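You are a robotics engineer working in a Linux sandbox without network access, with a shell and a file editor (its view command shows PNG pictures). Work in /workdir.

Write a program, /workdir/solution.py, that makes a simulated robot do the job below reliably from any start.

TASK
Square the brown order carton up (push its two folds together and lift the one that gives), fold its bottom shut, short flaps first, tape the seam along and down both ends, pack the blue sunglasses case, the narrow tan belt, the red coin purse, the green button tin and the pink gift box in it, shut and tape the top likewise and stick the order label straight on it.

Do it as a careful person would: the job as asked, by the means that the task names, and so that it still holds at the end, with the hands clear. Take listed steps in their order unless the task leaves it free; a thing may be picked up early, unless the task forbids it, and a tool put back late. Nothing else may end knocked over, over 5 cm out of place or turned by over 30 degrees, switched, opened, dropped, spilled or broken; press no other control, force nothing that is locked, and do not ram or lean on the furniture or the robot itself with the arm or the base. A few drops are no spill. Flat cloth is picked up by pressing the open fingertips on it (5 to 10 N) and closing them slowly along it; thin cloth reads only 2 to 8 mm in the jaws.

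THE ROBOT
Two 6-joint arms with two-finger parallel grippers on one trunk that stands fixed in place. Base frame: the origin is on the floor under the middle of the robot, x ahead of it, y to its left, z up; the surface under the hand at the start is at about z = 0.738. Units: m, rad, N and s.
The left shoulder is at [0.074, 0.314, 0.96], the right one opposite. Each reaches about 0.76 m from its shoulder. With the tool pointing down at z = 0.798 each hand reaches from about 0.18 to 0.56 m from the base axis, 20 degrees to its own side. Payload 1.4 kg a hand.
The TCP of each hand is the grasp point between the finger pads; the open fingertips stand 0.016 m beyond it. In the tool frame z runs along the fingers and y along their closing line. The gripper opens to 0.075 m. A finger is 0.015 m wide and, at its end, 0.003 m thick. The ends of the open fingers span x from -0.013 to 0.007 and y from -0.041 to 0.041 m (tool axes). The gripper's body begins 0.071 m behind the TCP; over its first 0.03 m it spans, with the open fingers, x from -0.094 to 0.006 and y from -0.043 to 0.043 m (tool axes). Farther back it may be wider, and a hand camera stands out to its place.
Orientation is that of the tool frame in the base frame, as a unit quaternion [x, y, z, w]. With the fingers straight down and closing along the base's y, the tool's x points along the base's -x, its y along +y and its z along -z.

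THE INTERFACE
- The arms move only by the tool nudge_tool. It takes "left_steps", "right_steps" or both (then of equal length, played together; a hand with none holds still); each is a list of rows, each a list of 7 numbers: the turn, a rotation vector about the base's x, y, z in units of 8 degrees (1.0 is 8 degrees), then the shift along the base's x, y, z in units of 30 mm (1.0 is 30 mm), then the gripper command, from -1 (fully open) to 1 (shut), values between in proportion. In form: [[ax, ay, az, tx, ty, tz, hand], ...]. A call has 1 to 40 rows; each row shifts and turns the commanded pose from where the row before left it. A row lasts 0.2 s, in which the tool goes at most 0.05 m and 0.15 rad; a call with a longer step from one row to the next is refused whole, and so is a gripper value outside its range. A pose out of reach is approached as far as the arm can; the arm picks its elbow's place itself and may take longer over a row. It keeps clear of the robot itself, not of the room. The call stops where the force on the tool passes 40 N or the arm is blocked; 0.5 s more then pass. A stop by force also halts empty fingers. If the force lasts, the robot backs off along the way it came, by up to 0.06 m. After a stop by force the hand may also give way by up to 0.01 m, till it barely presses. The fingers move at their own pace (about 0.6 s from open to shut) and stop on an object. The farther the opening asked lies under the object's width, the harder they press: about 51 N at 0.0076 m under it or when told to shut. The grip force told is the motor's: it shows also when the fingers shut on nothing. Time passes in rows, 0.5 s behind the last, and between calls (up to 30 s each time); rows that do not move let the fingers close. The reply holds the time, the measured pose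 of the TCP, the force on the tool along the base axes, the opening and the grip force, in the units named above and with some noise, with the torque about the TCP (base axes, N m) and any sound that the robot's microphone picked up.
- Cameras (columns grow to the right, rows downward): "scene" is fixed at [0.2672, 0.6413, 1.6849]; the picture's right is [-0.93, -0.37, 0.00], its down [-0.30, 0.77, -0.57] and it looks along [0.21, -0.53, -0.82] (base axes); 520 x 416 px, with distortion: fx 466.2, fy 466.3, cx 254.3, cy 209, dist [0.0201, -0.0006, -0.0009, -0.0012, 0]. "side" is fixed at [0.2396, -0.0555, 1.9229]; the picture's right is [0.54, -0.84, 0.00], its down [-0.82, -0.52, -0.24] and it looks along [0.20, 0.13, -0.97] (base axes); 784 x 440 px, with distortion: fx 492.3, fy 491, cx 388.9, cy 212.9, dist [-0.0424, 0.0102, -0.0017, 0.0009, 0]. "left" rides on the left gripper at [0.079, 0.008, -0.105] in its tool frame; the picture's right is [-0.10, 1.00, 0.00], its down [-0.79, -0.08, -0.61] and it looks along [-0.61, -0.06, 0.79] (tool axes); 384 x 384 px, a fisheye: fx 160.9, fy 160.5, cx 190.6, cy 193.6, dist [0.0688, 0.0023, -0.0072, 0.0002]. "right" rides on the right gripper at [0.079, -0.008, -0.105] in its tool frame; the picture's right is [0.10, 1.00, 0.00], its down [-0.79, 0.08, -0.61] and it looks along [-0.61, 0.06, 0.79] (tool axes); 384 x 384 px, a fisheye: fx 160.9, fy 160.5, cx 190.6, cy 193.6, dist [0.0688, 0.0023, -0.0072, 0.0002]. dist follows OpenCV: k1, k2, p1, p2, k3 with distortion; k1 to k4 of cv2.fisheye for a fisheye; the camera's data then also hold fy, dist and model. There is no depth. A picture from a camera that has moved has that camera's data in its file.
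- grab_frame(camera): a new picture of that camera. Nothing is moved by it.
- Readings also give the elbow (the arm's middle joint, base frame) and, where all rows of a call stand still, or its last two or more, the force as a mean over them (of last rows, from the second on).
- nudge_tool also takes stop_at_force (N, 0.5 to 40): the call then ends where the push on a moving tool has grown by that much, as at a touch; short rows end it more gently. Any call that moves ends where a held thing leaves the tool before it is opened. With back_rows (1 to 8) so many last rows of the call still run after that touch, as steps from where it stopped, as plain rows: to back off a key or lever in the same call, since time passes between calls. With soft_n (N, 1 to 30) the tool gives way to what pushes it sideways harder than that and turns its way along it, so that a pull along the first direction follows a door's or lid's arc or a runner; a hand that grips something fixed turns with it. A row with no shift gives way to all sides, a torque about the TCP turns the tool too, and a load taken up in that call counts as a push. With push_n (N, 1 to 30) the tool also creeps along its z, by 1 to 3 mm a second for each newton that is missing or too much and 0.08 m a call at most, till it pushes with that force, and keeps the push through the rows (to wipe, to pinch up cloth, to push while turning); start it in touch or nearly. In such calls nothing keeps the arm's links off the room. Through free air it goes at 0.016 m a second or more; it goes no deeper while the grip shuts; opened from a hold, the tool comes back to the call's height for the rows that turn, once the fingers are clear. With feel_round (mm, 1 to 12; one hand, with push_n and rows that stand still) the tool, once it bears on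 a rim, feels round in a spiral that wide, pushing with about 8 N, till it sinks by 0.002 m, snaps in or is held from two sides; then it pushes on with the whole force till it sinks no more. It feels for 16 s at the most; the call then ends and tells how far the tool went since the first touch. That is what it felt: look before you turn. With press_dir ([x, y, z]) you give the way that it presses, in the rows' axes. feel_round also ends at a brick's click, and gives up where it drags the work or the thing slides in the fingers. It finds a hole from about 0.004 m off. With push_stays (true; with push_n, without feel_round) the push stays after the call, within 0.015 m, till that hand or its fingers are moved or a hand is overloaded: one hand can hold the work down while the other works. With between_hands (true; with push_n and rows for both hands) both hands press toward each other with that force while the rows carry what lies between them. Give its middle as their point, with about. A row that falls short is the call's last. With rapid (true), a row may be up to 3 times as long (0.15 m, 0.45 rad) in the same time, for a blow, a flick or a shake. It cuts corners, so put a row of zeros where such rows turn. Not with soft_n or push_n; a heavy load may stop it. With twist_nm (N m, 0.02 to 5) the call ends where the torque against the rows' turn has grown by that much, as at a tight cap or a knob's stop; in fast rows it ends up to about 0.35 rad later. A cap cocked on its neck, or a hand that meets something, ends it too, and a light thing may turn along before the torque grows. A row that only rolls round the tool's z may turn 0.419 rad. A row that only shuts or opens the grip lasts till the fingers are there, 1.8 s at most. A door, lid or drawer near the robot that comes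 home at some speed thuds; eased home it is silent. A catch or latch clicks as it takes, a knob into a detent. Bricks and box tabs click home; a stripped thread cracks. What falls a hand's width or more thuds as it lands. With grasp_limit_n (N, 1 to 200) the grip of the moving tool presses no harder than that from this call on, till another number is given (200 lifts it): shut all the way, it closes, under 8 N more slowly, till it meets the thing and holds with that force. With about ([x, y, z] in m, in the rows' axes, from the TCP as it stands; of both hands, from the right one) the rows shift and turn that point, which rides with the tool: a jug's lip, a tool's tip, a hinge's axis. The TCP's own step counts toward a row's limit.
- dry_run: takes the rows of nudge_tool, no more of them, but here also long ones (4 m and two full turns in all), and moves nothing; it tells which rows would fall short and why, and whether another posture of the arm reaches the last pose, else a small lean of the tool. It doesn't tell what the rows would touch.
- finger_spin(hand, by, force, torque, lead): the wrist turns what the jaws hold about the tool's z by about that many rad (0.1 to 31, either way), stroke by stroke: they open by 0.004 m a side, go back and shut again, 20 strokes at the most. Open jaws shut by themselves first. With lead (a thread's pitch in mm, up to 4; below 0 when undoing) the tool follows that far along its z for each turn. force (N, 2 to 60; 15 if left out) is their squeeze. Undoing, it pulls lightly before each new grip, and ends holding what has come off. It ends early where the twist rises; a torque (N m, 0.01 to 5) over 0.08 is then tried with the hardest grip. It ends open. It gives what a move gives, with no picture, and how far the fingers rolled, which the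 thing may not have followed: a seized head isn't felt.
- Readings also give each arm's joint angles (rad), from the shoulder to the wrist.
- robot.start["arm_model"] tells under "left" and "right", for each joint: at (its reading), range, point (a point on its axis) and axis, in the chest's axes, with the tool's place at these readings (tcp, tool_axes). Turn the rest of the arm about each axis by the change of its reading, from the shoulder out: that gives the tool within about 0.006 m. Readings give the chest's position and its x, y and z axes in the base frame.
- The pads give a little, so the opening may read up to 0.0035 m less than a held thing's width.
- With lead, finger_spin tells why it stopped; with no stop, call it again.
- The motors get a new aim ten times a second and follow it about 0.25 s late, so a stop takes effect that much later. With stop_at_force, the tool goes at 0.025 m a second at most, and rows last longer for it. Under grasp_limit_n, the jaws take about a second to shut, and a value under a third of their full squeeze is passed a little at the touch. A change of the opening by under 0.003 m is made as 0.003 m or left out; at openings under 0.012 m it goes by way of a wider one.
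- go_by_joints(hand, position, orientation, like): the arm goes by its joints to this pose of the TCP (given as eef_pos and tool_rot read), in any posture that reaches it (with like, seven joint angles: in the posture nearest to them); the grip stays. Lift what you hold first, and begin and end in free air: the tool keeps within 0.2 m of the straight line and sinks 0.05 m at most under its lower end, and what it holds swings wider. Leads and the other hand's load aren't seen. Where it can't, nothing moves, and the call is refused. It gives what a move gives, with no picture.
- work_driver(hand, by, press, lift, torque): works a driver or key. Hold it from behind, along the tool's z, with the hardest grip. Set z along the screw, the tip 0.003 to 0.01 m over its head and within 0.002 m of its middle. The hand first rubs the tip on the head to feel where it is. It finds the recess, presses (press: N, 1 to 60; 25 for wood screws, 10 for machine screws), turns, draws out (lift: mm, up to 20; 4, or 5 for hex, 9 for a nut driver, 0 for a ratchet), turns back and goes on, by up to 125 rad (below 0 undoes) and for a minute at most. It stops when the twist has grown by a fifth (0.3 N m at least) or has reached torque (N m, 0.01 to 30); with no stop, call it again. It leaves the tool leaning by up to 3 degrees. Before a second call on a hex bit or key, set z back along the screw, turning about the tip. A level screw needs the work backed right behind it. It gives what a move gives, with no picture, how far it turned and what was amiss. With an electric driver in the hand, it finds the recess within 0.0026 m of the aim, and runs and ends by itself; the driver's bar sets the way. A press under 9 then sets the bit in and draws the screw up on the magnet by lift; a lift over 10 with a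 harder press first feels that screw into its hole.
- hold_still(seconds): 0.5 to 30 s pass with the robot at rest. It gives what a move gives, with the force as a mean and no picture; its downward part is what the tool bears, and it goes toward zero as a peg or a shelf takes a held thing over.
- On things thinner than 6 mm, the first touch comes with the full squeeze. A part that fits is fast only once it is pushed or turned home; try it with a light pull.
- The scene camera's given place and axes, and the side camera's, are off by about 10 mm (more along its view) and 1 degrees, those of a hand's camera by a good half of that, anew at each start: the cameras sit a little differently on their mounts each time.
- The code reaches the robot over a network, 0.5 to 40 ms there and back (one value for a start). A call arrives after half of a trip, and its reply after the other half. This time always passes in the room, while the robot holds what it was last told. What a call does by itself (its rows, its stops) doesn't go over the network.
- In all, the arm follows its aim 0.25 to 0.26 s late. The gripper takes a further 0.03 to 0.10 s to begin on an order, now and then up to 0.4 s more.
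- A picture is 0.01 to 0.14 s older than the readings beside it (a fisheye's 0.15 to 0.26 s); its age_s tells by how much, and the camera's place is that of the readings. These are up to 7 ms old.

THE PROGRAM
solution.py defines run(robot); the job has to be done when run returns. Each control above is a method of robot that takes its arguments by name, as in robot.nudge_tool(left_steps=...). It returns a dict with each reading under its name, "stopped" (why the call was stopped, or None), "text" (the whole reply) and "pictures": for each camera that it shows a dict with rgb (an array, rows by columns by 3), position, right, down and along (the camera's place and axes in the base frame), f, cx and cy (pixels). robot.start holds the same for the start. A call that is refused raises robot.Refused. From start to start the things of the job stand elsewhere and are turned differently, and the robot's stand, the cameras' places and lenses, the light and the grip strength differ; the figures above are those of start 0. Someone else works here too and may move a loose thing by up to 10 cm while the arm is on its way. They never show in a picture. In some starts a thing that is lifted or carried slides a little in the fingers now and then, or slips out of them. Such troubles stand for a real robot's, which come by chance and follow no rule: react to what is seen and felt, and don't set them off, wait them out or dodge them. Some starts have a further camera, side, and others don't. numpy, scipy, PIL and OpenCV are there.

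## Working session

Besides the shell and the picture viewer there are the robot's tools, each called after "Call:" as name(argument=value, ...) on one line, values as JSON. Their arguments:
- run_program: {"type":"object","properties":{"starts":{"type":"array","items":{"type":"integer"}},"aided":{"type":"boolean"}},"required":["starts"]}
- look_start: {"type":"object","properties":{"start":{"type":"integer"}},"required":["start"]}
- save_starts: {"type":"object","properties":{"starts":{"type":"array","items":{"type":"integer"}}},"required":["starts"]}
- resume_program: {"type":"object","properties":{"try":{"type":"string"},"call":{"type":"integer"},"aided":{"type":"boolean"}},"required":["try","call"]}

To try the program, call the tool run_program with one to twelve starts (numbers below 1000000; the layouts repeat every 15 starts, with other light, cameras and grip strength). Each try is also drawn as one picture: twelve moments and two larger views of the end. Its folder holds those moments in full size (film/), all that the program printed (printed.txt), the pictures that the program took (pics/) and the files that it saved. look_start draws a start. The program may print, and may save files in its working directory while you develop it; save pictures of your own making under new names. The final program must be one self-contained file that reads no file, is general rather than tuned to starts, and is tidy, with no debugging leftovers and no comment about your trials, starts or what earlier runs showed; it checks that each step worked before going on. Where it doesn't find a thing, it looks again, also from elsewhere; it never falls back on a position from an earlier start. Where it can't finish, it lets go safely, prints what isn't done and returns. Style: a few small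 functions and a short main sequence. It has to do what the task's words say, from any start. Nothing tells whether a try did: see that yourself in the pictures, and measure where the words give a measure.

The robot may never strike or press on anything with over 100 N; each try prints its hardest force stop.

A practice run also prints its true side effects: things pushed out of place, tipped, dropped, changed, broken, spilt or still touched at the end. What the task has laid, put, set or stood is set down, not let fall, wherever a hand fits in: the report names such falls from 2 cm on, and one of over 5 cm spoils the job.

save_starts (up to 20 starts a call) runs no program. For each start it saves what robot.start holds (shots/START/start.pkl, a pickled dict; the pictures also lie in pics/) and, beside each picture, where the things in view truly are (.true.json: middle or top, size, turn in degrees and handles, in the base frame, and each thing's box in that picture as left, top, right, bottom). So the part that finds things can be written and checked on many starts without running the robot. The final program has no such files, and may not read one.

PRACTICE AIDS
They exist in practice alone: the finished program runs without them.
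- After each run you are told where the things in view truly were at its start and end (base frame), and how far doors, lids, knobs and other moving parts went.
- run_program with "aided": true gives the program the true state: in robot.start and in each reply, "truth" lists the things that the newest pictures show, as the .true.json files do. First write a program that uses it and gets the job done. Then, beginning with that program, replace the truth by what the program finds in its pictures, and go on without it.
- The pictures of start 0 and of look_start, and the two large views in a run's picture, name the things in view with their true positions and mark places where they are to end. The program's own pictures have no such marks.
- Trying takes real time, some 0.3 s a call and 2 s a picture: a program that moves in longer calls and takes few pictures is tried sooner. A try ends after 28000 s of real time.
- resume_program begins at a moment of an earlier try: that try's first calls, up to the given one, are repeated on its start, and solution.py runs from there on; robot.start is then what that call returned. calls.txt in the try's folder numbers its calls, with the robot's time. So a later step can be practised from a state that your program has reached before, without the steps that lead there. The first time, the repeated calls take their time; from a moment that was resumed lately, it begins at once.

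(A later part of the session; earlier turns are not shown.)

```bash
cd /workdir && cat src/40_find.py src/45_grasp.py src/50_carton.py
```

```text
# ---------------------------------------------------------------- looking over the table

# The left hand's place, direction and roll; the right hand mirrors it.
SURVEY = [((0.28, 0.52, 0.98), (0.7, 0.1, -1), 0), ((0.43, 0.50, 0.93), (0.9, 0.3, -1), 70),
          ((0.42, 0.38, 0.91), (0.5, -1.0, -1), 20), ((0.30, 0.30, 1.05), (1.0, -1.2, -0.8), -70),
          ((0.44, 0.28, 0.92), (1.0, 0.0, -1), -80), ((0.40, 0.17, 0.90), (0.4, -0.5, -1), -20),
          ((0.42, 0.15, 1.02), (1.0, -0.5, -0.6), 40), ((0.36, 0.25, 0.98), (0.9, 0.5, -1), 20)]


def survey(rig):
    """Looks over the table from many postures and calibrates arms and cameras on the pictures."""
    views = []
    for spot, along, roll in SURVEY:
        mirror = {hand: np.array([1, SIDE[hand], 1]) for hand in HANDS}
        rig.play(rig.arcs(rig.pose, {hand: pointing(spot * mirror[hand], along * mirror[hand], Y)
                                     @ turn(Z, roll * SIDE[hand]) for hand in HANDS}))
        views += rig.look(*HANDS)
    rig.offsets, rig.mounts = calibrate(views)
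    rig.pose = {hand: rig.felt_pose(hand) for hand in HANDS}
    rig.greens = {hand: table_colour([v for v in views if v.hand == hand]) for hand in HANDS}
    for view in views:
        view.green = rig.greens[view.hand]
    return views


def spot(thing, views, spread, least, count=1500):
    """Notes where the pictures show a thing. Tells whether they do."""
    pose, thing.score = fit(views, thing.shape, thing.pose, spread, count)
    if thing.score > least:
        thing.pose = pointing(place(pose), pose[:3, 2], np.cross(pose[:3, 2], pose[:3, 0]))
        thing.views = views
        thing.skew = np.degrees(np.arctan(pose[:3, 0] @ pose[:3, 1]))
    return thing.score > least


def look_at(rig, pose, outlooks, stray=0.0):
    """A view of a place from each (hand, camera offset); a hand without an offset stays put."""
    views = []
    for hand, offset in outlooks:
        if offset is not None:
            rig.aim(hand, place(pose), offset + stray * RANDOM.uniform((0, -1, 0), 1))
        views += rig.look(hand)
    return views


def find(rig, name, outlooks, spread, least):
    """The pose of a thing, which is looked for from the outlooks and from elsewhere till it shows."""
    thing, carton = rig.things[name], rig.things["carton"]
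    for stray in (0, 0.06, 0.1):
        views = look_at(rig, thing.pose, outlooks, stray)
        if name in ("tray", *GOODS):
            for view in views:
                view.hide(carton.pose, 1.1 * np.sort(carton.edges(), 0)[[0, -1]])
        if spot(thing, views, spread * (1 + 8 * stray), least):
            return thing.pose
    raise Trouble(f"the {name} is not to be seen")


def recheck(rig, name, views):
    """Refines a thing's pose with further views, unless they show that it has been moved."""
    thing = rig.things[name]
    here = fit(views, thing.shape, thing.pose, on_table(0.008, 2), 100)[1]
    if here < max(0.35, fit(views, thing.shape, thing.pose, on_table(0.11, 25))[1] - 0.15):
        raise Trouble(f"the {name} is no longer where it was")
    spot(thing, thing.views + views, on_table(0.01, 4, shear=0.1 * (name == "carton")), 0.4, 300)


def map_table(rig):
    """Finds the flat carton, which gives the table's height, and then all that stands round it."""
    views = survey(rig)

    def add(name, shape, guess, spread):
        rig.things[name] = Thing(shape, guess)
        if not spot(rig.things[name], views, spread, 0.3, 4000):
            hand = LEFT if place(guess)[1] > 0 else RIGHT
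            find(rig, name, [(hand, (-0.2, y, 0.4)) for y in (-0.1, 0.1)], spread, 0.4)

    add("carton", flat_shape(), shift(0.45, 0.05, 0.74), on_table(0.25, 60, 0.03))
    top = place(rig.things["carton"].pose)[2]
    add("table", table_shape(), shift(0.25, 0, top), on_table(0.2, 20) * [1, 0, 1, 1, 1, 1, 1])
    add("board", board_shape(), shift(0.75, 0, top), on_table(0.25, 45))
    add("tape gun", gun_shape(), shift(0.5, -0.35, top + GUN_HEIGHT), on_table(0.25, 60))
    add("label feeder", feeder_shape(), shift(0.5, -0.45, top + FEEDER_HEIGHT), on_table(0.25, 60))
    add("tray", tray_shape(), shift(0.5, 0.5, top), on_table(0.25, 90))


# ---------------------------------------------------------------- taking hold of things

BACK = shift(z=-0.08)


def gripping(point, yaw, sway, lean):
    """A tool pose at a point; the hand leans toward its camera and sways toward a finger."""
    return frame(point) @ turn(Z, yaw) @ turn(X, sway) @ turn(Y, -lean) @ DOWN


def lack(rig, hand, poses, but=(), wanted=0.015):
    """How much room an arm is short of at the tightest of the poses."""
    return max(0, wanted - np.min(rig.ease(hand, poses, but)))


def take(rig, hand, name, grip, width, squeeze=200):
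    """Shuts a hand on a thing, unless a last look shows that it has been moved meanwhile."""
    thing, opening = rig.things[name], rig.opening[hand]
    rig.reach({hand: thing.pose @ grip @ BACK})
    recheck(rig, name, rig.look(hand))
    rig.move({hand: thing.pose @ grip @ [shift(z=-0.04), shift()]}, 0.08)
    rig.grip(hand, 0, grasp_limit_n=squeeze)
    if abs(rig.gap(hand) - width) > 0.004 + width / 10 or rig.gap(hand) < width / 4:
        rig.grip(hand, opening)
        raise Trouble(f"the {name} is not in the fingers")


def draw_clear(rig, hand):
    if rig.clearance(hand, rig.pose[hand]) < 0.01:
        poses = frame(RANDOM.uniform(-0.03, 0.03, (300, 3))) @ rig.felt_pose(hand)
        rig.move({hand: poses[rig.ease(hand, poses, other=rig.pose[OTHER[hand]]).argmax()]}, 0.05)


def let_go(rig, but=None):
    """Puts back what the hands hold, notes where they have lost a thing, and draws them clear."""
    for hand, load in list(rig.held.items()):
        if rig.gap(hand) < load.width - 0.008 or "left the" in (rig.reading["stopped"] or ""):
            thing = rig.things[load.name]
            strayed = place(rig.felt_pose(hand) @ inverse(load.grip) - thing.pose)
            thing.pose = shift(*strayed[:2]) @ thing.pose
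            rig.release(hand, 0.02)
    for hand in sorted(HANDS, key=lambda hand: hand in rig.held):
        draw_clear(rig, hand)
        if hand in rig.held and rig.held[hand].name != but:
            rig.reach({hand: shift(z=0.06) @ rig.held[hand].origin})
            rig.move({hand: rig.held[hand].origin}, 0.05)
            rig.release(hand, min(WIDE, rig.gap(hand) + 0.02))
            rig.move({hand: rig.pose[hand] @ BACK})


def insist(rig, step, *details):
    """Does a step, and starts it afresh if it does not work."""
    trouble = None
    for _ in range(4):
        try:
            if trouble:
                print(f"Trying again: {trouble}.")
                let_go(rig, but="label")
            return step(rig, *details)
        except Trouble as latest:
            trouble = latest
    raise Defeat(trouble)


# ---------------------------------------------------------------- squaring and turning the carton

DOWN = pointing(0 * X, -Z, Y)
WORKPLACE, SEAM_HEADING = (0.44, 0.02), 158
SHOVED = on_table(0.11, 25, shear=0.25)
ROLLS = np.r_[0, 0, 0:91:15, 90]
# While the carton opens: its angle, the squeeze, the left fold's travel, both hands' lean and
# the left fingertips' height.
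OPENING_UP = [(20, 7, 0, 35, -5, 0.001), (35, 6, 0, 35, -8, 0.001), (50, 5, 0, 35, -10, 0.001),
              (65, 5, 0, 35, -10, 0.003), (78, 4, 0.015, 40, -10, 0.008),
              (90, 4, 0.035, 45, -8, 0.012), (105, 3, 0.06, 55, -3, 0.014),
              (120, 3, 0.075, 60, -3, 0.014), (130, 3, 0.08, 60, -3, 0.014)]


def fingertips(hand, base, point, lean, force=0 * Z, face=Z):
    """The tool pose whose fingertips push on a face of `base` at a point, all in its axes.

    Where it would not reach otherwise, the hand leans toward its shoulder.
    """
    point, (force, face) = apply(base, point), [force, face] @ base[:3, :3].T
    reaching = turn(np.cross(point - arm_base(hand), Z), np.arange(0, 40, 0.5))
    axes = (reaching @ base @ lean @ DOWN)[:, :3, :3]
    stand_off = abs(face @ axes) @ (0.01, 0.003, 0)
    poses = frame(point + np.outer(stand_off, face), axes) @ inverse(FINGERTIP)
    return bearing_on(hand, poses[np.minimum(solve_arm(hand, poses)[1], 0.15).argmax()], force)


def both(pose_for, *values):
    return {hand: pose_for(hand, *values) for hand in HANDS}


def span(rig):
    """How far apart the fingertips of the two hands are."""
    left, right = (place(rig.felt_pose(hand) @ FINGERTIP) for hand in HANDS)
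    return norm(left - right)


def resting(rig, poses):
    """The carton's poses, raised or lowered till it stands on the table."""
    lowest = apply(poses, rig.things["carton"].edges())[..., 2].min(-1)
    return shift(z=place(rig.things["table"].pose)[2] - lowest) @ poses


def misplaced(rig, name, pose, margin=0.04, but=()):
    """How much a thing at this pose would crowd the others or hang over the table's edge."""
    edges = rig.things[name].edges()
    crowding = margin - distances(apply(pose, edges), rig.blocks([name, "table", *but])).min()
    overhang = -apply(inverse(rig.things["table"].pose) @ pose, 0.78 * edges)[:, 0].min()
    return max(0, crowding) + 2 * max(0, overhang)


def free_place(rig, yaw, leeway=0):
    """A pose for the carton with about that heading, in easy reach and with room round it."""
    def pose(x, y, yaw):
        return shift(x, y, height) @ turn(Z, yaw)

    height = place(resting(rig, np.eye(4)))[2]
    return pose(*search(lambda *values: misplaced(rig, "carton", pose(*values)),
                        (*WORKPLACE, yaw), (0.1, 0.15, leeway)))


def facing_place(rig):
    """A free pose in which the carton's long side faces the robot."""
    return free_place(rig, 90 + 110 * place(free_place(rig, 90))[1])


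def carton_outlooks(rig, pose):
    above = 0.38 - place(pose - rig.things["table"].pose)[2]
    return [(hand, (-0.11, 0.25 * SIDE[hand], above)) for hand in HANDS]


def find_carton(rig):
    return find(rig, "carton", carton_outlooks(rig, rig.things["carton"].pose), SHOVED, 0.5)


def confirm(rig, shape, pose, failure):
    """Checks that the carton now looks more like this shape and pose than as it did before."""
    before, rig.things["carton"] = rig.things["carton"], Thing(shape, pose)
    views = insist(rig, look_at, pose, carton_outlooks(rig, pose))
    spot(before, views, SHOVED, 0.55)
    if not spot(rig.things["carton"], views, SHOVED, max(0.5, before.score)):
        rig.things["carton"] = before
        raise Trouble(failure)


def at_flat(hand, flat, y, z, lean, push=0.0, press=0.0):
    """Shut fingertips at the flat carton, leaning outward; `push` is toward the other hand."""
    return fingertips(hand, flat, (0, y, z - 0.002), turn(X, -lean * SIDE[hand]) @ turn(Y, -8),
                      (0, -push * SIDE[hand], -press))


def slide(rig, name, goal, points, force):
    """Slides a thing over the table under the fingertips, each hand pressing on its point."""
    def on_top(pose, height, press=0, pull=0):
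        return {hand: fingertips(hand, pose, point + height * Z, turn(Y, -8),
                                 pull * unit(point - apply(inverse(goal) @ start, point)) - press * Z)
                for hand, point in points.items()}

    start = rig.things[name].pose
    rig.reach(on_top(start, 0.06))
    rig.move(on_top(start, 0.017))
    rig.move(on_top(start, 0, force), 0.05)
    rig.move(on_top(goal, 0, force, force / 2), 0.07, 0.3)
    rig.move(on_top(goal, 0.06))
    rig.things[name].pose = goal


def slide_flat(rig):
    """Slides the flat carton to where its folds are easy to get at."""
    goal, rig.opening = free_place(rig, 0, 6), dict.fromkeys(HANDS, 0)
    for _ in range(4):
        flat = find_carton(rig)
        if effort(flat, goal) < 0.025:
            return flat
        slide(rig, "carton", goal, {hand: (0, 0.16 * SIDE[hand], 0.008) for hand in HANDS}, 7)
    raise Trouble("the flat carton does not slide")


def square_up(rig):
    """Pushes the folds together, lifts the right one and carries it past square, as it springs."""
    flat, fold = slide_flat(rig), (LENGTH + WIDTH) / 2

    def squeeze(beyond, height, push=0, lift=0.0):
        return {LEFT: at_flat(LEFT, flat, fold + beyond, height, 35, push, push and 3 + push / 8),
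                RIGHT: at_flat(RIGHT, flat, -fold - beyond, height + lift, -5, push)}

    rig.reach(squeeze(0.015, 0.08))
    rig.move(squeeze(0.015, 0.002), 0.1)
    rig.move(squeeze(0.001, 0.001, 2), 0.04)
    rig.move(squeeze(0.001, 0.001, 5), 0.04)
    for push in (6, 12, 18, 23, 28):
        rig.move(squeeze(0.001, 0, push, 0.03), 0.06)
    for angle, push, travel, left_lean, right_lean, height in OPENING_UP:
        _, far, high = LENGTH * Y + apply(turn(X, angle), WIDTH * Y)
        _, push, press = push * unit((0, far, high))
        left = fold - travel
        rig.move({LEFT: at_flat(LEFT, flat, left + 0.002, height, left_lean, push),
                  RIGHT: at_flat(RIGHT, flat, left - far - CARD, high - CARD, right_lean, push, press)},
                 0.06)
        if span(rig) > np.hypot(far, high) + 0.045:
            rig.move(squeeze(0.001, 0.001, 5), 0.06)
            raise Trouble("the folds do not give")
    rig.wait(25)
    rig.move({RIGHT: shift(0, -0.06, 0.072) @ rig.pose[RIGHT]}, 0.012)
    rig.move({hand: shift(0, 0.04 * SIDE[hand], 0.03) @ rig.pose[hand] for hand in HANDS})
    lying = pointing((0, left - LENGTH / 2 - CARD, WIDTH / 2 + CARD), -X, -Z)
    confirm(rig, carton_shape(), flat @ lying, "the carton has not opened")


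def spread_on(hand, axle, roll, slant, beyond=0.0, push=0):
    """An open hand that holds an end of the untaped carton square while it rolls with it."""
    side = SIDE[hand]
    axle = axle @ shift(0, side * (END + beyond)) @ turn(Y, roll + slant)
    lean = np.degrees(np.arcsin(0.24 / np.maximum(0.64, -axle[..., 2, 0])))
    axes = -side * (axle @ turn(Z, lean * side))[..., :3, :3]
    tool = pointing(place(axle), axes[..., 1], axes[..., 2]) @ shift(-0.007, 0, -0.016)
    return bearing_on(hand, tool, -side * push * axle[:3, 1]) if push else tool


def shut_on(hand, axle, roll, slant, beyond=0.0, push=0):
    """A shut hand that twirls an end of the taped carton, and needs less room."""
    side = SIDE[hand]
    tool = (axle @ shift(0, side * (END + 0.002 + beyond)) @ turn(Z, side * (slant / 2 - 80))
            @ turn(Y, -76) @ turn(Z, side * (1.1 * roll - 10)) @ DOWN @ inverse(FINGERTIP))
    return bearing_on(hand, tool, -side * push * axle[:3, 1]) if push else tool


def plan_roll(rig, hold):
    """The carton's last pose, the poses of the axle between the hands, and their slant."""
    def plan(x, y, yaw, slant, grip_x, grip_z):
        poses = resting(rig, shift(x, y) @ turn(Z, yaw) @ turn(Y, ROLLS[2:-1]) @ own)
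        way = [start, *(shift(z=0.018) @ [start, *poses]), shift(z=0.002) @ poses[-1]]
        grip = frame(end_wall * (grip_x, 0, grip_z))
        return poses[-1], way @ inverse(own) @ grip @ turn(Y, -ROLLS), slant

    def cost(*values):
        end, axles, slant = plan(*values)
        ease = min(rig.ease(hand, [*hold(hand, axles, ROLLS, slant),
                                   *hold(hand, axles, ROLLS, slant, 0.025)[[0, -1]]],
                            ["carton"]).min() for hand in HANDS)
        return misplaced(rig, "carton", end, 0.02) + max(0, 0.02 - ease)

    start = rig.things["carton"].pose
    own = inverse(frame(place(start)) @ turn(Z, heading(start) - 90)) @ start
    end_wall = abs(own[:3, :3]) @ (0, 0.065, 0.04) - rig.opening[LEFT] / 2
    return plan(*search(cost, (0.44, 0, 0, 20, 0, 0.55), (0.05, 0.15, 12, 20, 1, 0.45)))


def roll_between(rig, hold, axles, slant):
    """Carries the carton through the axles' poses with an even squeeze, as long as it is felt."""
    beyond = 0.0
    for axle, roll in zip(axles, ROLLS):
        squeeze = 0
        while squeeze < 4.5 and beyond > -0.015:
            rig.move(both(hold, axle, roll, slant, beyond, 7), 0.07)
            squeeze = (rig.force(LEFT) - rig.force(RIGHT))[1] / 2
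            beyond += 0.0004 * (squeeze - 7)
        if squeeze < 4.5:
            break
    rig.move(both(hold, axle, roll, slant, 0.025), 0.04)


def tip_over(rig, hold):
    """Squeezes the carton's ends between both hands and rolls it a quarter turn, top away."""
    rig.opening = dict.fromkeys(HANDS, 0.055 * (hold is spread_on))
    find_carton(rig)
    end, axles, slant = plan_roll(rig, hold)
    rig.reach(both(hold, axles[0], 0, slant, 0.025))
    roll_between(rig, hold, axles, slant)
    confirm(rig, rig.things["carton"].shape, end, "the carton has not rolled over")


def turn_upright(rig):
    """Rolls the carton onto its taped end."""
    rig.things["carton"] = Thing(carton_shape(SHUT), rig.things["carton"].pose @ turn(X, 180))
    for _ in range(2):
        insist(rig, tip_over, shut_on)
    insist(rig, bring_carton, facing_place(rig), 0.035, True)


def steer(rig, goal, pinch):
    """Pinches the standing carton's ends between shut hands and slides it to a pose."""
    def at_end(hand, pose, beyond=0.0, push=0):
        side, (yaw, lean, roll) = SIDE[hand], postures[hand]
        return fingertips(hand, pose, (side * (END + beyond), nearer, 0.025),
                          turn(Z, yaw - 0.65 * heading(pose)) @ turn(Y, -lean) @ turn(Z, roll),
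                          -side * push * X, side * X)

    def crowding(hand, *posture):
        postures[hand] = posture
        return lack(rig, hand, [at_end(hand, pose, 0.03) for pose in (start, goal)], wanted=0.01)

    start, postures = rig.things["carton"].pose, {LEFT: (-97, 34, 97), RIGHT: (29, 61, -50)}
    nearer = np.interp(max(heading(start), heading(goal)), (100, 160), (0.025, 0.05))
    rig.opening = dict.fromkeys(HANDS, 0)
    for hand in HANDS:
        postures[hand] = search(functools.partial(crowding, hand), postures[hand], (15, 15, 40), 100)
    rig.reach(both(at_end, start, 0.03))
    rig.move(both(at_end, start, 0, pinch), 0.04)
    poses = [*blend(start, goal @ turn(Z, 0.1 * (heading(goal) - heading(start))), 10), goal]
    rig.move({hand: [at_end(hand, pose, 0, pinch) for pose in poses] for hand in HANDS}, 0.04)
    rig.move(both(at_end, goal, 0.03), 0.04)
    rig.things["carton"].pose = goal


def bring_carton(rig, goal, tolerance, taped):
    """Steers the standing carton until it is seen at a pose; untaped, it takes no hard pinch."""
    for leniency in (1, 1, 1.3, 2, 2.7):
        if effort(find_carton(rig), goal) < leniency * tolerance:
            return
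        steer(rig, goal, 7 if taped else 4.5)
    raise Trouble("the carton does not slide")
```

```bash
cd /workdir && cat src/55_fold.py src/60_tape.py
```

```text
# ---------------------------------------------------------------- folding the flaps

LEANS = {LEFT: turn(Z, 50) @ turn(Y, -57), RIGHT: turn(Y, -42)}
# How far fingers and card give for each newton, beyond what the motors feel.
UNFELT_GIVE = 0.002


def at_flap(hand, carton, quarter, angle, lean, lever, push=0.0, beyond=0.0, more=0 * Z):
    """Shut fingertips on the outside of an upper flap; `quarter` counts walls from the -x end."""
    long = quarter % 2
    hinge = carton @ turn(Z, 90 * quarter) @ shift(-((WIDTH if long else LENGTH) + CARD) / 2, 0,
                                                    WALL / 2 - 0.005 * (not long))
    inward = turn(Y, angle)[:3, 0]
    return fingertips(hand, hinge, apply(turn(Y, angle), (-CARD / 2 - beyond, 0, lever)), lean,
                      push * inward + more, -inward)


def at_short_flap(hand, carton, angle, *effort):
    lean = turn(Y, -np.interp(angle, (90, 150), (42, 20)))
    return at_flap(hand, carton, 2 * (hand == LEFT), angle, lean, 0.06, *effort)


def at_long_flap(hand, carton, angle, *effort):
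    return at_flap(hand, carton, 1 if hand == LEFT else 3, angle, LEANS[hand], 0.063, *effort)


def sweep(rig, pose_for, angles, *effort):
    """Takes each hand along with its flap from one angle to another."""
    carton = rig.things["carton"].pose
    rig.move({hand: [pose_for(hand, carton, angle, *effort) for angle in np.linspace(*ends, 10)]
              for hand, ends in angles.items()}, 0.06)


def crease(rig, pose_for, angles, sprung, shape):
    """Holds two folded flaps till they have set, lets them spring back, and checks the outcome."""
    carton = rig.things["carton"].pose
    rig.wait(12)
    short = max(norm(place(rig.felt_pose(hand) - pose_for(hand, carton, angles[hand])))
                for hand in HANDS)
    print("  short", [round(1000*norm(place(rig.felt_pose(hand) - pose_for(hand, carton, angles[hand])))) for hand in HANDS])
    sweep(rig, pose_for, {hand: (angles[hand], sprung) for hand in HANDS})
    rig.move(both(pose_for, carton, sprung, 0, 0.03))
    if short > 0.02:
        raise Trouble("a flap has not gone down")
    rig.things["carton"].shape = shape
    if effort(find_carton(rig), carton) > 0.03:
        raise Trouble("the carton has slid away instead of folding")


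def fold_short_flaps(rig, lower):
    """Creases the short flaps so far that they spring back to level, unless goods are in the way."""
    carton, angles = find_carton(rig), {LEFT: 155, RIGHT: 155 if lower == OPEN else 105}
    rig.opening = dict.fromkeys(HANDS, 0)
    rig.reach(both(at_short_flap, carton, 0, 0, 0.03))
    rig.move(both(at_short_flap, carton, 0), 0.06)
    sweep(rig, at_short_flap, {hand: (0, angles[hand]) for hand in HANDS}, 4)
    crease(rig, at_short_flap, angles, 40, carton_shape(lower, (90, 0)))


def pinning(thrust):
    """A push that holds the carton down; friction on the table takes the rest of the thrust."""
    return np.array([thrust / 2, 0, -19])


def push_flap(rig, hand, folding, backing):
    """Folds a long flap bit by bit; each soft arm pushes the harder, the more it is felt to give."""
    def lag(arm, pose):
        return place(pose @ FINGERTIP - rig.felt_pose(arm) @ FINGERTIP)

    def inward(angle):
        return unit(place(folding(angle) - folding(angle, 0, 0.01)))

    other, stance = OTHER[hand], rig.felt_pose(OTHER[hand])
    rig.move({hand: folding(0)}, 0.05)
    angle, push, thrust = 10, 7.0, 7.0
    while angle <= 90:
        if max(push, thrust) > 20:
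            raise Trouble("a long flap does not give")
        level = np.cos(np.radians(angle))
        sunk = -UNFELT_GIVE * push * level
        rig.move({hand: folding(angle, push, sunk), other: backing(thrust * level)}, 0.05)
        lags = lag(hand, folding(angle, 0, sunk)) @ inward(angle), -lag(other, stance) @ inward(0)
        push, thrust = np.maximum(5, (push, thrust) + 250 * np.array(lags))
        angle += 10 * (sum(lags) < 0.00025 * angle)


def fold_over_tuck(rig):
    """Folds the right long flap while the left hand pins the far short one down on the goods."""
    def tucking(angle, force=0 * Z):
        return at_flap(LEFT, carton @ shift(0, -0.032), 0, angle, turn(Z, 180) @ turn(Y, -30), 0.012,
                       more=apply(turn(Z, 90), force))

    def folding(angle, *effort):
        return at_flap(RIGHT, carton @ shift((angle - 90) / 1800), 3, angle, turn(Y, -64), 0.063, *effort)

    carton = rig.things["carton"].pose
    above = tucking(90) @ shift(z=-0.12)
    rig.reach({RIGHT: folding(0, 0, 0.03), LEFT: above})
    rig.move({LEFT: [tucking(60), tucking(100, pinning(0))]}, 0.06)
    push_flap(rig, RIGHT, folding, lambda thrust: tucking(100, pinning(thrust)))
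    rig.move({LEFT: [tucking(90), above]})


def fold_against_brace(rig):
    """Folds the right long flap while the left hand backs the other one, too low to bend it."""
    def bracing(*effort):
        return at_flap(LEFT, carton, 1, 8, LEANS[LEFT], 0.03, *effort)

    carton = rig.things["carton"].pose
    folding = functools.partial(at_long_flap, RIGHT, carton)
    rig.reach({LEFT: bracing(0, 0.03), RIGHT: folding(0, 0, 0.03)})
    rig.move({LEFT: bracing()}, 0.05)
    push_flap(rig, RIGHT, folding, bracing)


def fold_long_flaps(rig, lower):
    """Creases the long flaps, one hand always holding the light carton while the other folds."""
    def holding(force):
        return at_long_flap(RIGHT, carton, 90, 2, 0, force)

    bring_carton(rig, taping_place(rig), 0.015, lower == SHUT)
    carton, rig.opening = rig.things["carton"].pose, dict.fromkeys(HANDS, 0)
    (fold_against_brace if lower == OPEN else fold_over_tuck)(rig)
    rig.move({RIGHT: [holding(0), holding(pinning(0))]}, 0.06)
    folding = functools.partial(at_long_flap, LEFT, carton)
    rig.go(LEFT, folding(0, 0, 0.03))
    push_flap(rig, LEFT, folding, lambda thrust: holding(pinning(thrust)))
    crease(rig, at_long_flap, dict.fromkeys(HANDS, 90), 50, carton_shape(lower, AJAR))


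# ---------------------------------------------------------------- taping

GUN_WEIGHT, GUN_CENTRE = 4.5, shift(0.03)
# The gun lies handy for the first grip, but only the second lets the wrist stand it on its roller.
FIRST_GRIP = shift(-0.058, HANDLE_Y, -0.002) @ turn(Y, -20) @ DOWN
SECOND_GRIP = shift(-0.038, HANDLE_Y, -0.002) @ turn(Y, -15) @ turn(Z, 180) @ DOWN
GUN_BALLS = np.vstack([beads((-0.14, HANDLE_Y, 0, 0.017), (-0.02, HANDLE_Y, 0, 0.017), 5),
                       np.insert(apply(ROLL, outline((0.05,), 0, count=2)), 3, 0.03, axis=1),
                       beads((0.1, -0.02, 0, 0.028), (0.13, -0.04, 0, 0.026), 2)])
# The roller's stations: its place along the seam, its height, the way the card faces there,
# the gun's lean and its push. It is eased round the corners, or the soft wrist would jump.
RAISED, BEFORE = (-END - 0.03, 0.05, -90, 22), (-END - 0.03, -0.02, -90, 5)
FAR_END = [(-END - 0.02, -0.075, -90, 5, 0), (-END, -0.075, -90, 5, 2), (-END, -0.075, -90, 5, 11),
           (-END, -0.015, -90, 5, 11), (-END, -0.008, -90, 5, 2), (-END, 0.003, 0, 5, 0),
           (0.015 - END, 0, 0, 5, 2), (0.025 - END, 0, 0, 5, 9), (-0.05, 0, 0, 8, 9)]
MIDDLE = [(0.005, 0, 0, 25, 9), (0.06, 0, 0, 40, 9)]
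NEAR_END = [(END - 0.02, 0, 0, 40, 9), (END - 0.005, 0, 0, 40, 2), (END, 0.005, 90, 40, 0),
            (END, -0.012, 90, 40, 2), (END, -0.02, 90, 41, 11), (END, -0.085, 90, 47, 11),
            (END, -0.085, 90, 47, 0), (END + 0.06, 0.04, 90, 25, 0)]
# How far the pressed roller runs sideways, beyond what the motors feel.
RUN_OUT = 0.005


def holding_gun(grip, pose, force=0 * Z):
    """The tool pose that bears the gun at a pose and pushes with its roller."""
    tool = bearing_on(RIGHT, pose @ grip, GUN_WEIGHT * Z, inverse(grip) @ GUN_CENTRE)
    return bearing_on(RIGHT, tool, force, inverse(grip) @ ROLLER)


def find_gun(rig):
    outlooks = [(RIGHT, (-0.12, y, 0.25)) for y in (-0.12, 0.04)]
    return find(rig, "tape gun", outlooks, on_table(0.11, 60), 0.55)


def lift_gun(rig, grip):
    rig.opening[RIGHT] = 0.06
    take(rig, RIGHT, "tape gun", grip, 0.021)
    rig.carry(RIGHT, "tape gun", grip, GUN_BALLS)
    rig.move({RIGHT: holding_gun(grip, shift(z=0.012) @ rig.things["tape gun"].pose)}, 0.05)


def lay_gun(rig, goal):
    """Carries the gun low over the table from where it last lay, and lays it down."""
    gun, grip = rig.things["tape gun"], rig.held[RIGHT].grip
    way = shift(z=0.012) @ blend(gun.pose, goal, 6)
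    rig.move({RIGHT: [holding_gun(grip, pose) for pose in way]}, 0.08, 0.4)
    rig.move({RIGHT: goal @ grip}, 0.03)
    rig.release(RIGHT, 0.06)
    gun.pose = goal
    rig.move({RIGHT: rig.pose[RIGHT] @ BACK})


def unhandy(rig, gun, grips):
    poses = gun @ np.array(grips)
    return lack(rig, RIGHT, np.vstack([poses, poses @ BACK]), ["tape gun", "table"], 0.02)


def turning_place(rig, start):
    """Where the gun can be laid down so that both grips are in reach."""
    def pose(x, y, yaw):
        return shift(x, y) @ start @ turn(Z, yaw - heading(start))

    def cost(*values):
        way = zip(blend(start, pose(*values), 4), (0, 0.005, 0.01, 0.02))
        return (unhandy(rig, pose(*values), [FIRST_GRIP, SECOND_GRIP])
                + sum(misplaced(rig, "tape gun", *step) for step in way))

    choices = [search(cost, (0, 0, yaw), (0.15, 0.25, 50)) for yaw in (-50, 75)]
    return pose(*min(choices, key=lambda values: cost(*values)))


def handy_place(rig, gun):
    """The gun's pose, shifted away from the robot if the hand does not fit in between."""
    for pose in shift(np.arange(0, 0.12, 0.01)) @ gun:
        middles, radii = rig.balls(RIGHT, pose @ FIRST_GRIP)
        if (distances(middles, BODY) - radii)[7:].min() > ROOMY:
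            break
    return pose


def slide_gun(rig, goal):
    """Slides the gun by its roll, for as long as it is seen far from a pose."""
    for _ in range(3):
        if norm(place(rig.things["tape gun"].pose - goal)) > 0.02:
            rig.opening[RIGHT] = 0.05
            slide(rig, "tape gun", goal, {RIGHT: place(ROLL) + GUN_HEIGHT * Z}, 12)
            find_gun(rig)


def take_gun(rig, grip, other_grip):
    """Lifts the gun with a grip; where that is out of reach, the other grip turns it first."""
    gun, start = rig.things["tape gun"], find_gun(rig)
    if gun.home is None:
        gun.home = start
    if min(unhandy(rig, start, [grip]), unhandy(rig, start, [other_grip])) > 0.005:
        slide_gun(rig, handy_place(rig, start))
    if unhandy(rig, gun.pose, [grip]) > 0.015:
        lift_gun(rig, other_grip)
        lay_gun(rig, turning_place(rig, gun.pose))
        find_gun(rig)
    lift_gun(rig, grip)


def return_gun(rig):
    gun = rig.things["tape gun"]
    take_gun(rig, FIRST_GRIP, SECOND_GRIP)
    lay_gun(rig, handy_place(rig, gun.home))
    find_gun(rig)
    slide_gun(rig, gun.home)
    if effort(gun.pose, gun.home) > 0.04:
        raise Trouble("the tape gun is not back in its place")


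def gun_at(top, grip, along, height, facing, lean, push=0):
    normal = apply(turn(Y, facing), Z)
    gun = top @ frame((along, 0, height) + ROLLER_RADIUS * normal) @ turn(Y, lean) @ ON_ROLLER
    return holding_gun(grip, gun, -push * top[:3, :3] @ normal)


def taping_place(rig):
    """A free pose for the carton, turned no farther than lets the gun reach its far end."""
    for yaw in range(SEAM_HEADING, 144, -2):
        pose = free_place(rig, yaw)
        if solve_arm(RIGHT, gun_at(pose @ TOP, SECOND_GRIP, *BEFORE))[1] > 0.1:
            break
    return pose


def sight_gun(rig):
    """Looks along the seam at the carton and the raised gun, which may have slid in the fingers."""
    top = rig.things["carton"].pose @ TOP
    rig.reach({RIGHT: gun_at(top, SECOND_GRIP, *RAISED)})
    tape = rig.things["tape"] = Thing(tape_shape(), rig.felt_pose(RIGHT) @ inverse(ON_ROLLER @ SECOND_GRIP))
    find(rig, "tape", [(LEFT, top[:3, :3] @ (0.42, 0, 0.1))], np.array([0, 0.05, 0, 0.2, 0, 0, 0]), 0.4)
    recheck(rig, "carton", tape.views)
    rig.held[RIGHT] = rig.held[RIGHT]._replace(grip=inverse(tape.pose @ ON_ROLLER) @ rig.felt_pose(RIGHT))


def tape_seam(rig):
    """Rolls tape up the far end, along the seam and down the near end, the left hand holding."""
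    def holding(height, press=0, push=0.0):
        x, y, yaw, sway, lean = hold
        return fingertips(LEFT, top, (x, y, height), turn(Z, yaw) @ turn(X, sway) @ turn(Y, -lean),
                          (push, 0, -press))

    def crowding(*values):
        hold[:] = values
        return max(0, ROOMY - rig.ease(LEFT, holding(0.003), ["carton"], late).min())

    def roll(stations, held):
        """Keeps the roller on its track through the stations. Tells whether tape came off."""
        sounds = ""
        for along, height, facing, lean, push in stations:
            ways = {RIGHT: gun_at(track @ frame(trim), grip, along, height, facing, lean, push)}
            if held:
                ways[LEFT] = holding(0, 20, 0.45 * push * facing / 90)
            rig.move(ways, 0.04, 0.25)
            felt = place(inverse(track) @ rig.felt_pose(RIGHT) @ inverse(grip) @ ROLLER)
            trim[:] = np.clip(trim + 0.6 * (along * X - felt), -0.015, 0.015) * (not facing, 1, 0)
            sounds += str(rig.reading.get("heard"))
        return "rip" in sounds

    top, grip = rig.things["carton"].pose @ TOP, rig.held[RIGHT].grip
    track, trim, hold = top @ shift(0, -RUN_OUT), np.zeros(3), [0.06, 0, 180, 0, 40]
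    late = np.array([gun_at(top, grip, *station[:4]) for station in (MIDDLE[-1], *NEAR_END)])
    rig.opening[LEFT] = WIDE
    rig.reach({LEFT: holding(0.075), RIGHT: gun_at(top, grip, *BEFORE)})
    rig.move({LEFT: [holding(0, 6), holding(0, 20)]}, 0.04)
    roll(FAR_END, True)
    rig.move({LEFT: [holding(0), holding(0) @ shift(z=-0.06)]}, 0.06)
    rig.opening[LEFT] = 0
    rig.park(LEFT)
    caught = roll(MIDDLE, False)
    hold[:] = search(crowding, (-0.025, -0.048, 150, -26, 30), (0.075, 0.024, 90, 9, 14))
    rig.go(LEFT, holding(0.06))
    rig.move({LEFT: [holding(0), holding(0, 20)]}, 0.05)
    roll(NEAR_END, True)
    rig.move({LEFT: [holding(0), holding(0.06)]}, 0.04)
    if not caught:
        raise Trouble("the tape has not caught")


def use_gun(rig, lower):
    """Fetches the gun, runs it over the carton and lays it down again."""
    bring_carton(rig, taping_place(rig), 0.015, lower == SHUT)
    take_gun(rig, SECOND_GRIP, FIRST_GRIP)
    raised = shift(z=0.06) @ rig.things["tape gun"].pose
    rig.move({RIGHT: holding_gun(SECOND_GRIP, raised)})
    sight_gun(rig)
    tape_seam(rig)
    rig.things["carton"].shape = carton_shape(lower, SHUT)
    rig.reach({RIGHT: holding_gun(rig.held[RIGHT].grip, raised)})
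    lay_gun(rig, rig.things["tape gun"].pose)


def contrast(view, face, start, end):
    """How much a strip along a face's x differs in colour from the card beside it, bit by bit."""
    x, y = np.meshgrid(np.arange(start, end, 0.004), np.outer((0.008, 0.015, 0.035, 0.045), (-1, 1)))
    pixels = view.pixels(apply(face, np.dstack([x, y, 0 * x]))).astype(np.float32)
    colours = cv2.remap(cv2.blur(view.rgb, (3, 3)), pixels, None, cv2.INTER_LINEAR)
    tape, card = colours.reshape(2, 4, -1, 3).mean(1) + 1
    return abs(np.log(tape / card)).max(1)


def tape_shut(rig, lower):
    """Tapes the carton's upper end, and checks the seam and both ends with the gun put away."""
    insist(rig, use_gun, lower)
    insist(rig, return_gun)
    insist(rig, bring_carton, facing_place(rig), 0.03, True)
    top, seam, tails = rig.things["carton"].pose @ TOP, 0, []
    for hand in HANDS:
        edge = top @ turn(Z, 90 - 90 * SIDE[hand]) @ shift(END)
        view, = insist(rig, look_at, edge, [(hand, edge[:3, :3] @ (0.13, 0, 0.15))])
        seam = np.maximum(seam, contrast(view, top, 0.008 - END, END - 0.008))
        tails.extend(contrast(view, edge @ turn(Y, 90), 0.008, 0.056))
    if np.sum(np.r_[seam, tails] < 0.14) > 2:
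        raise Trouble("the tape has gaps")
```

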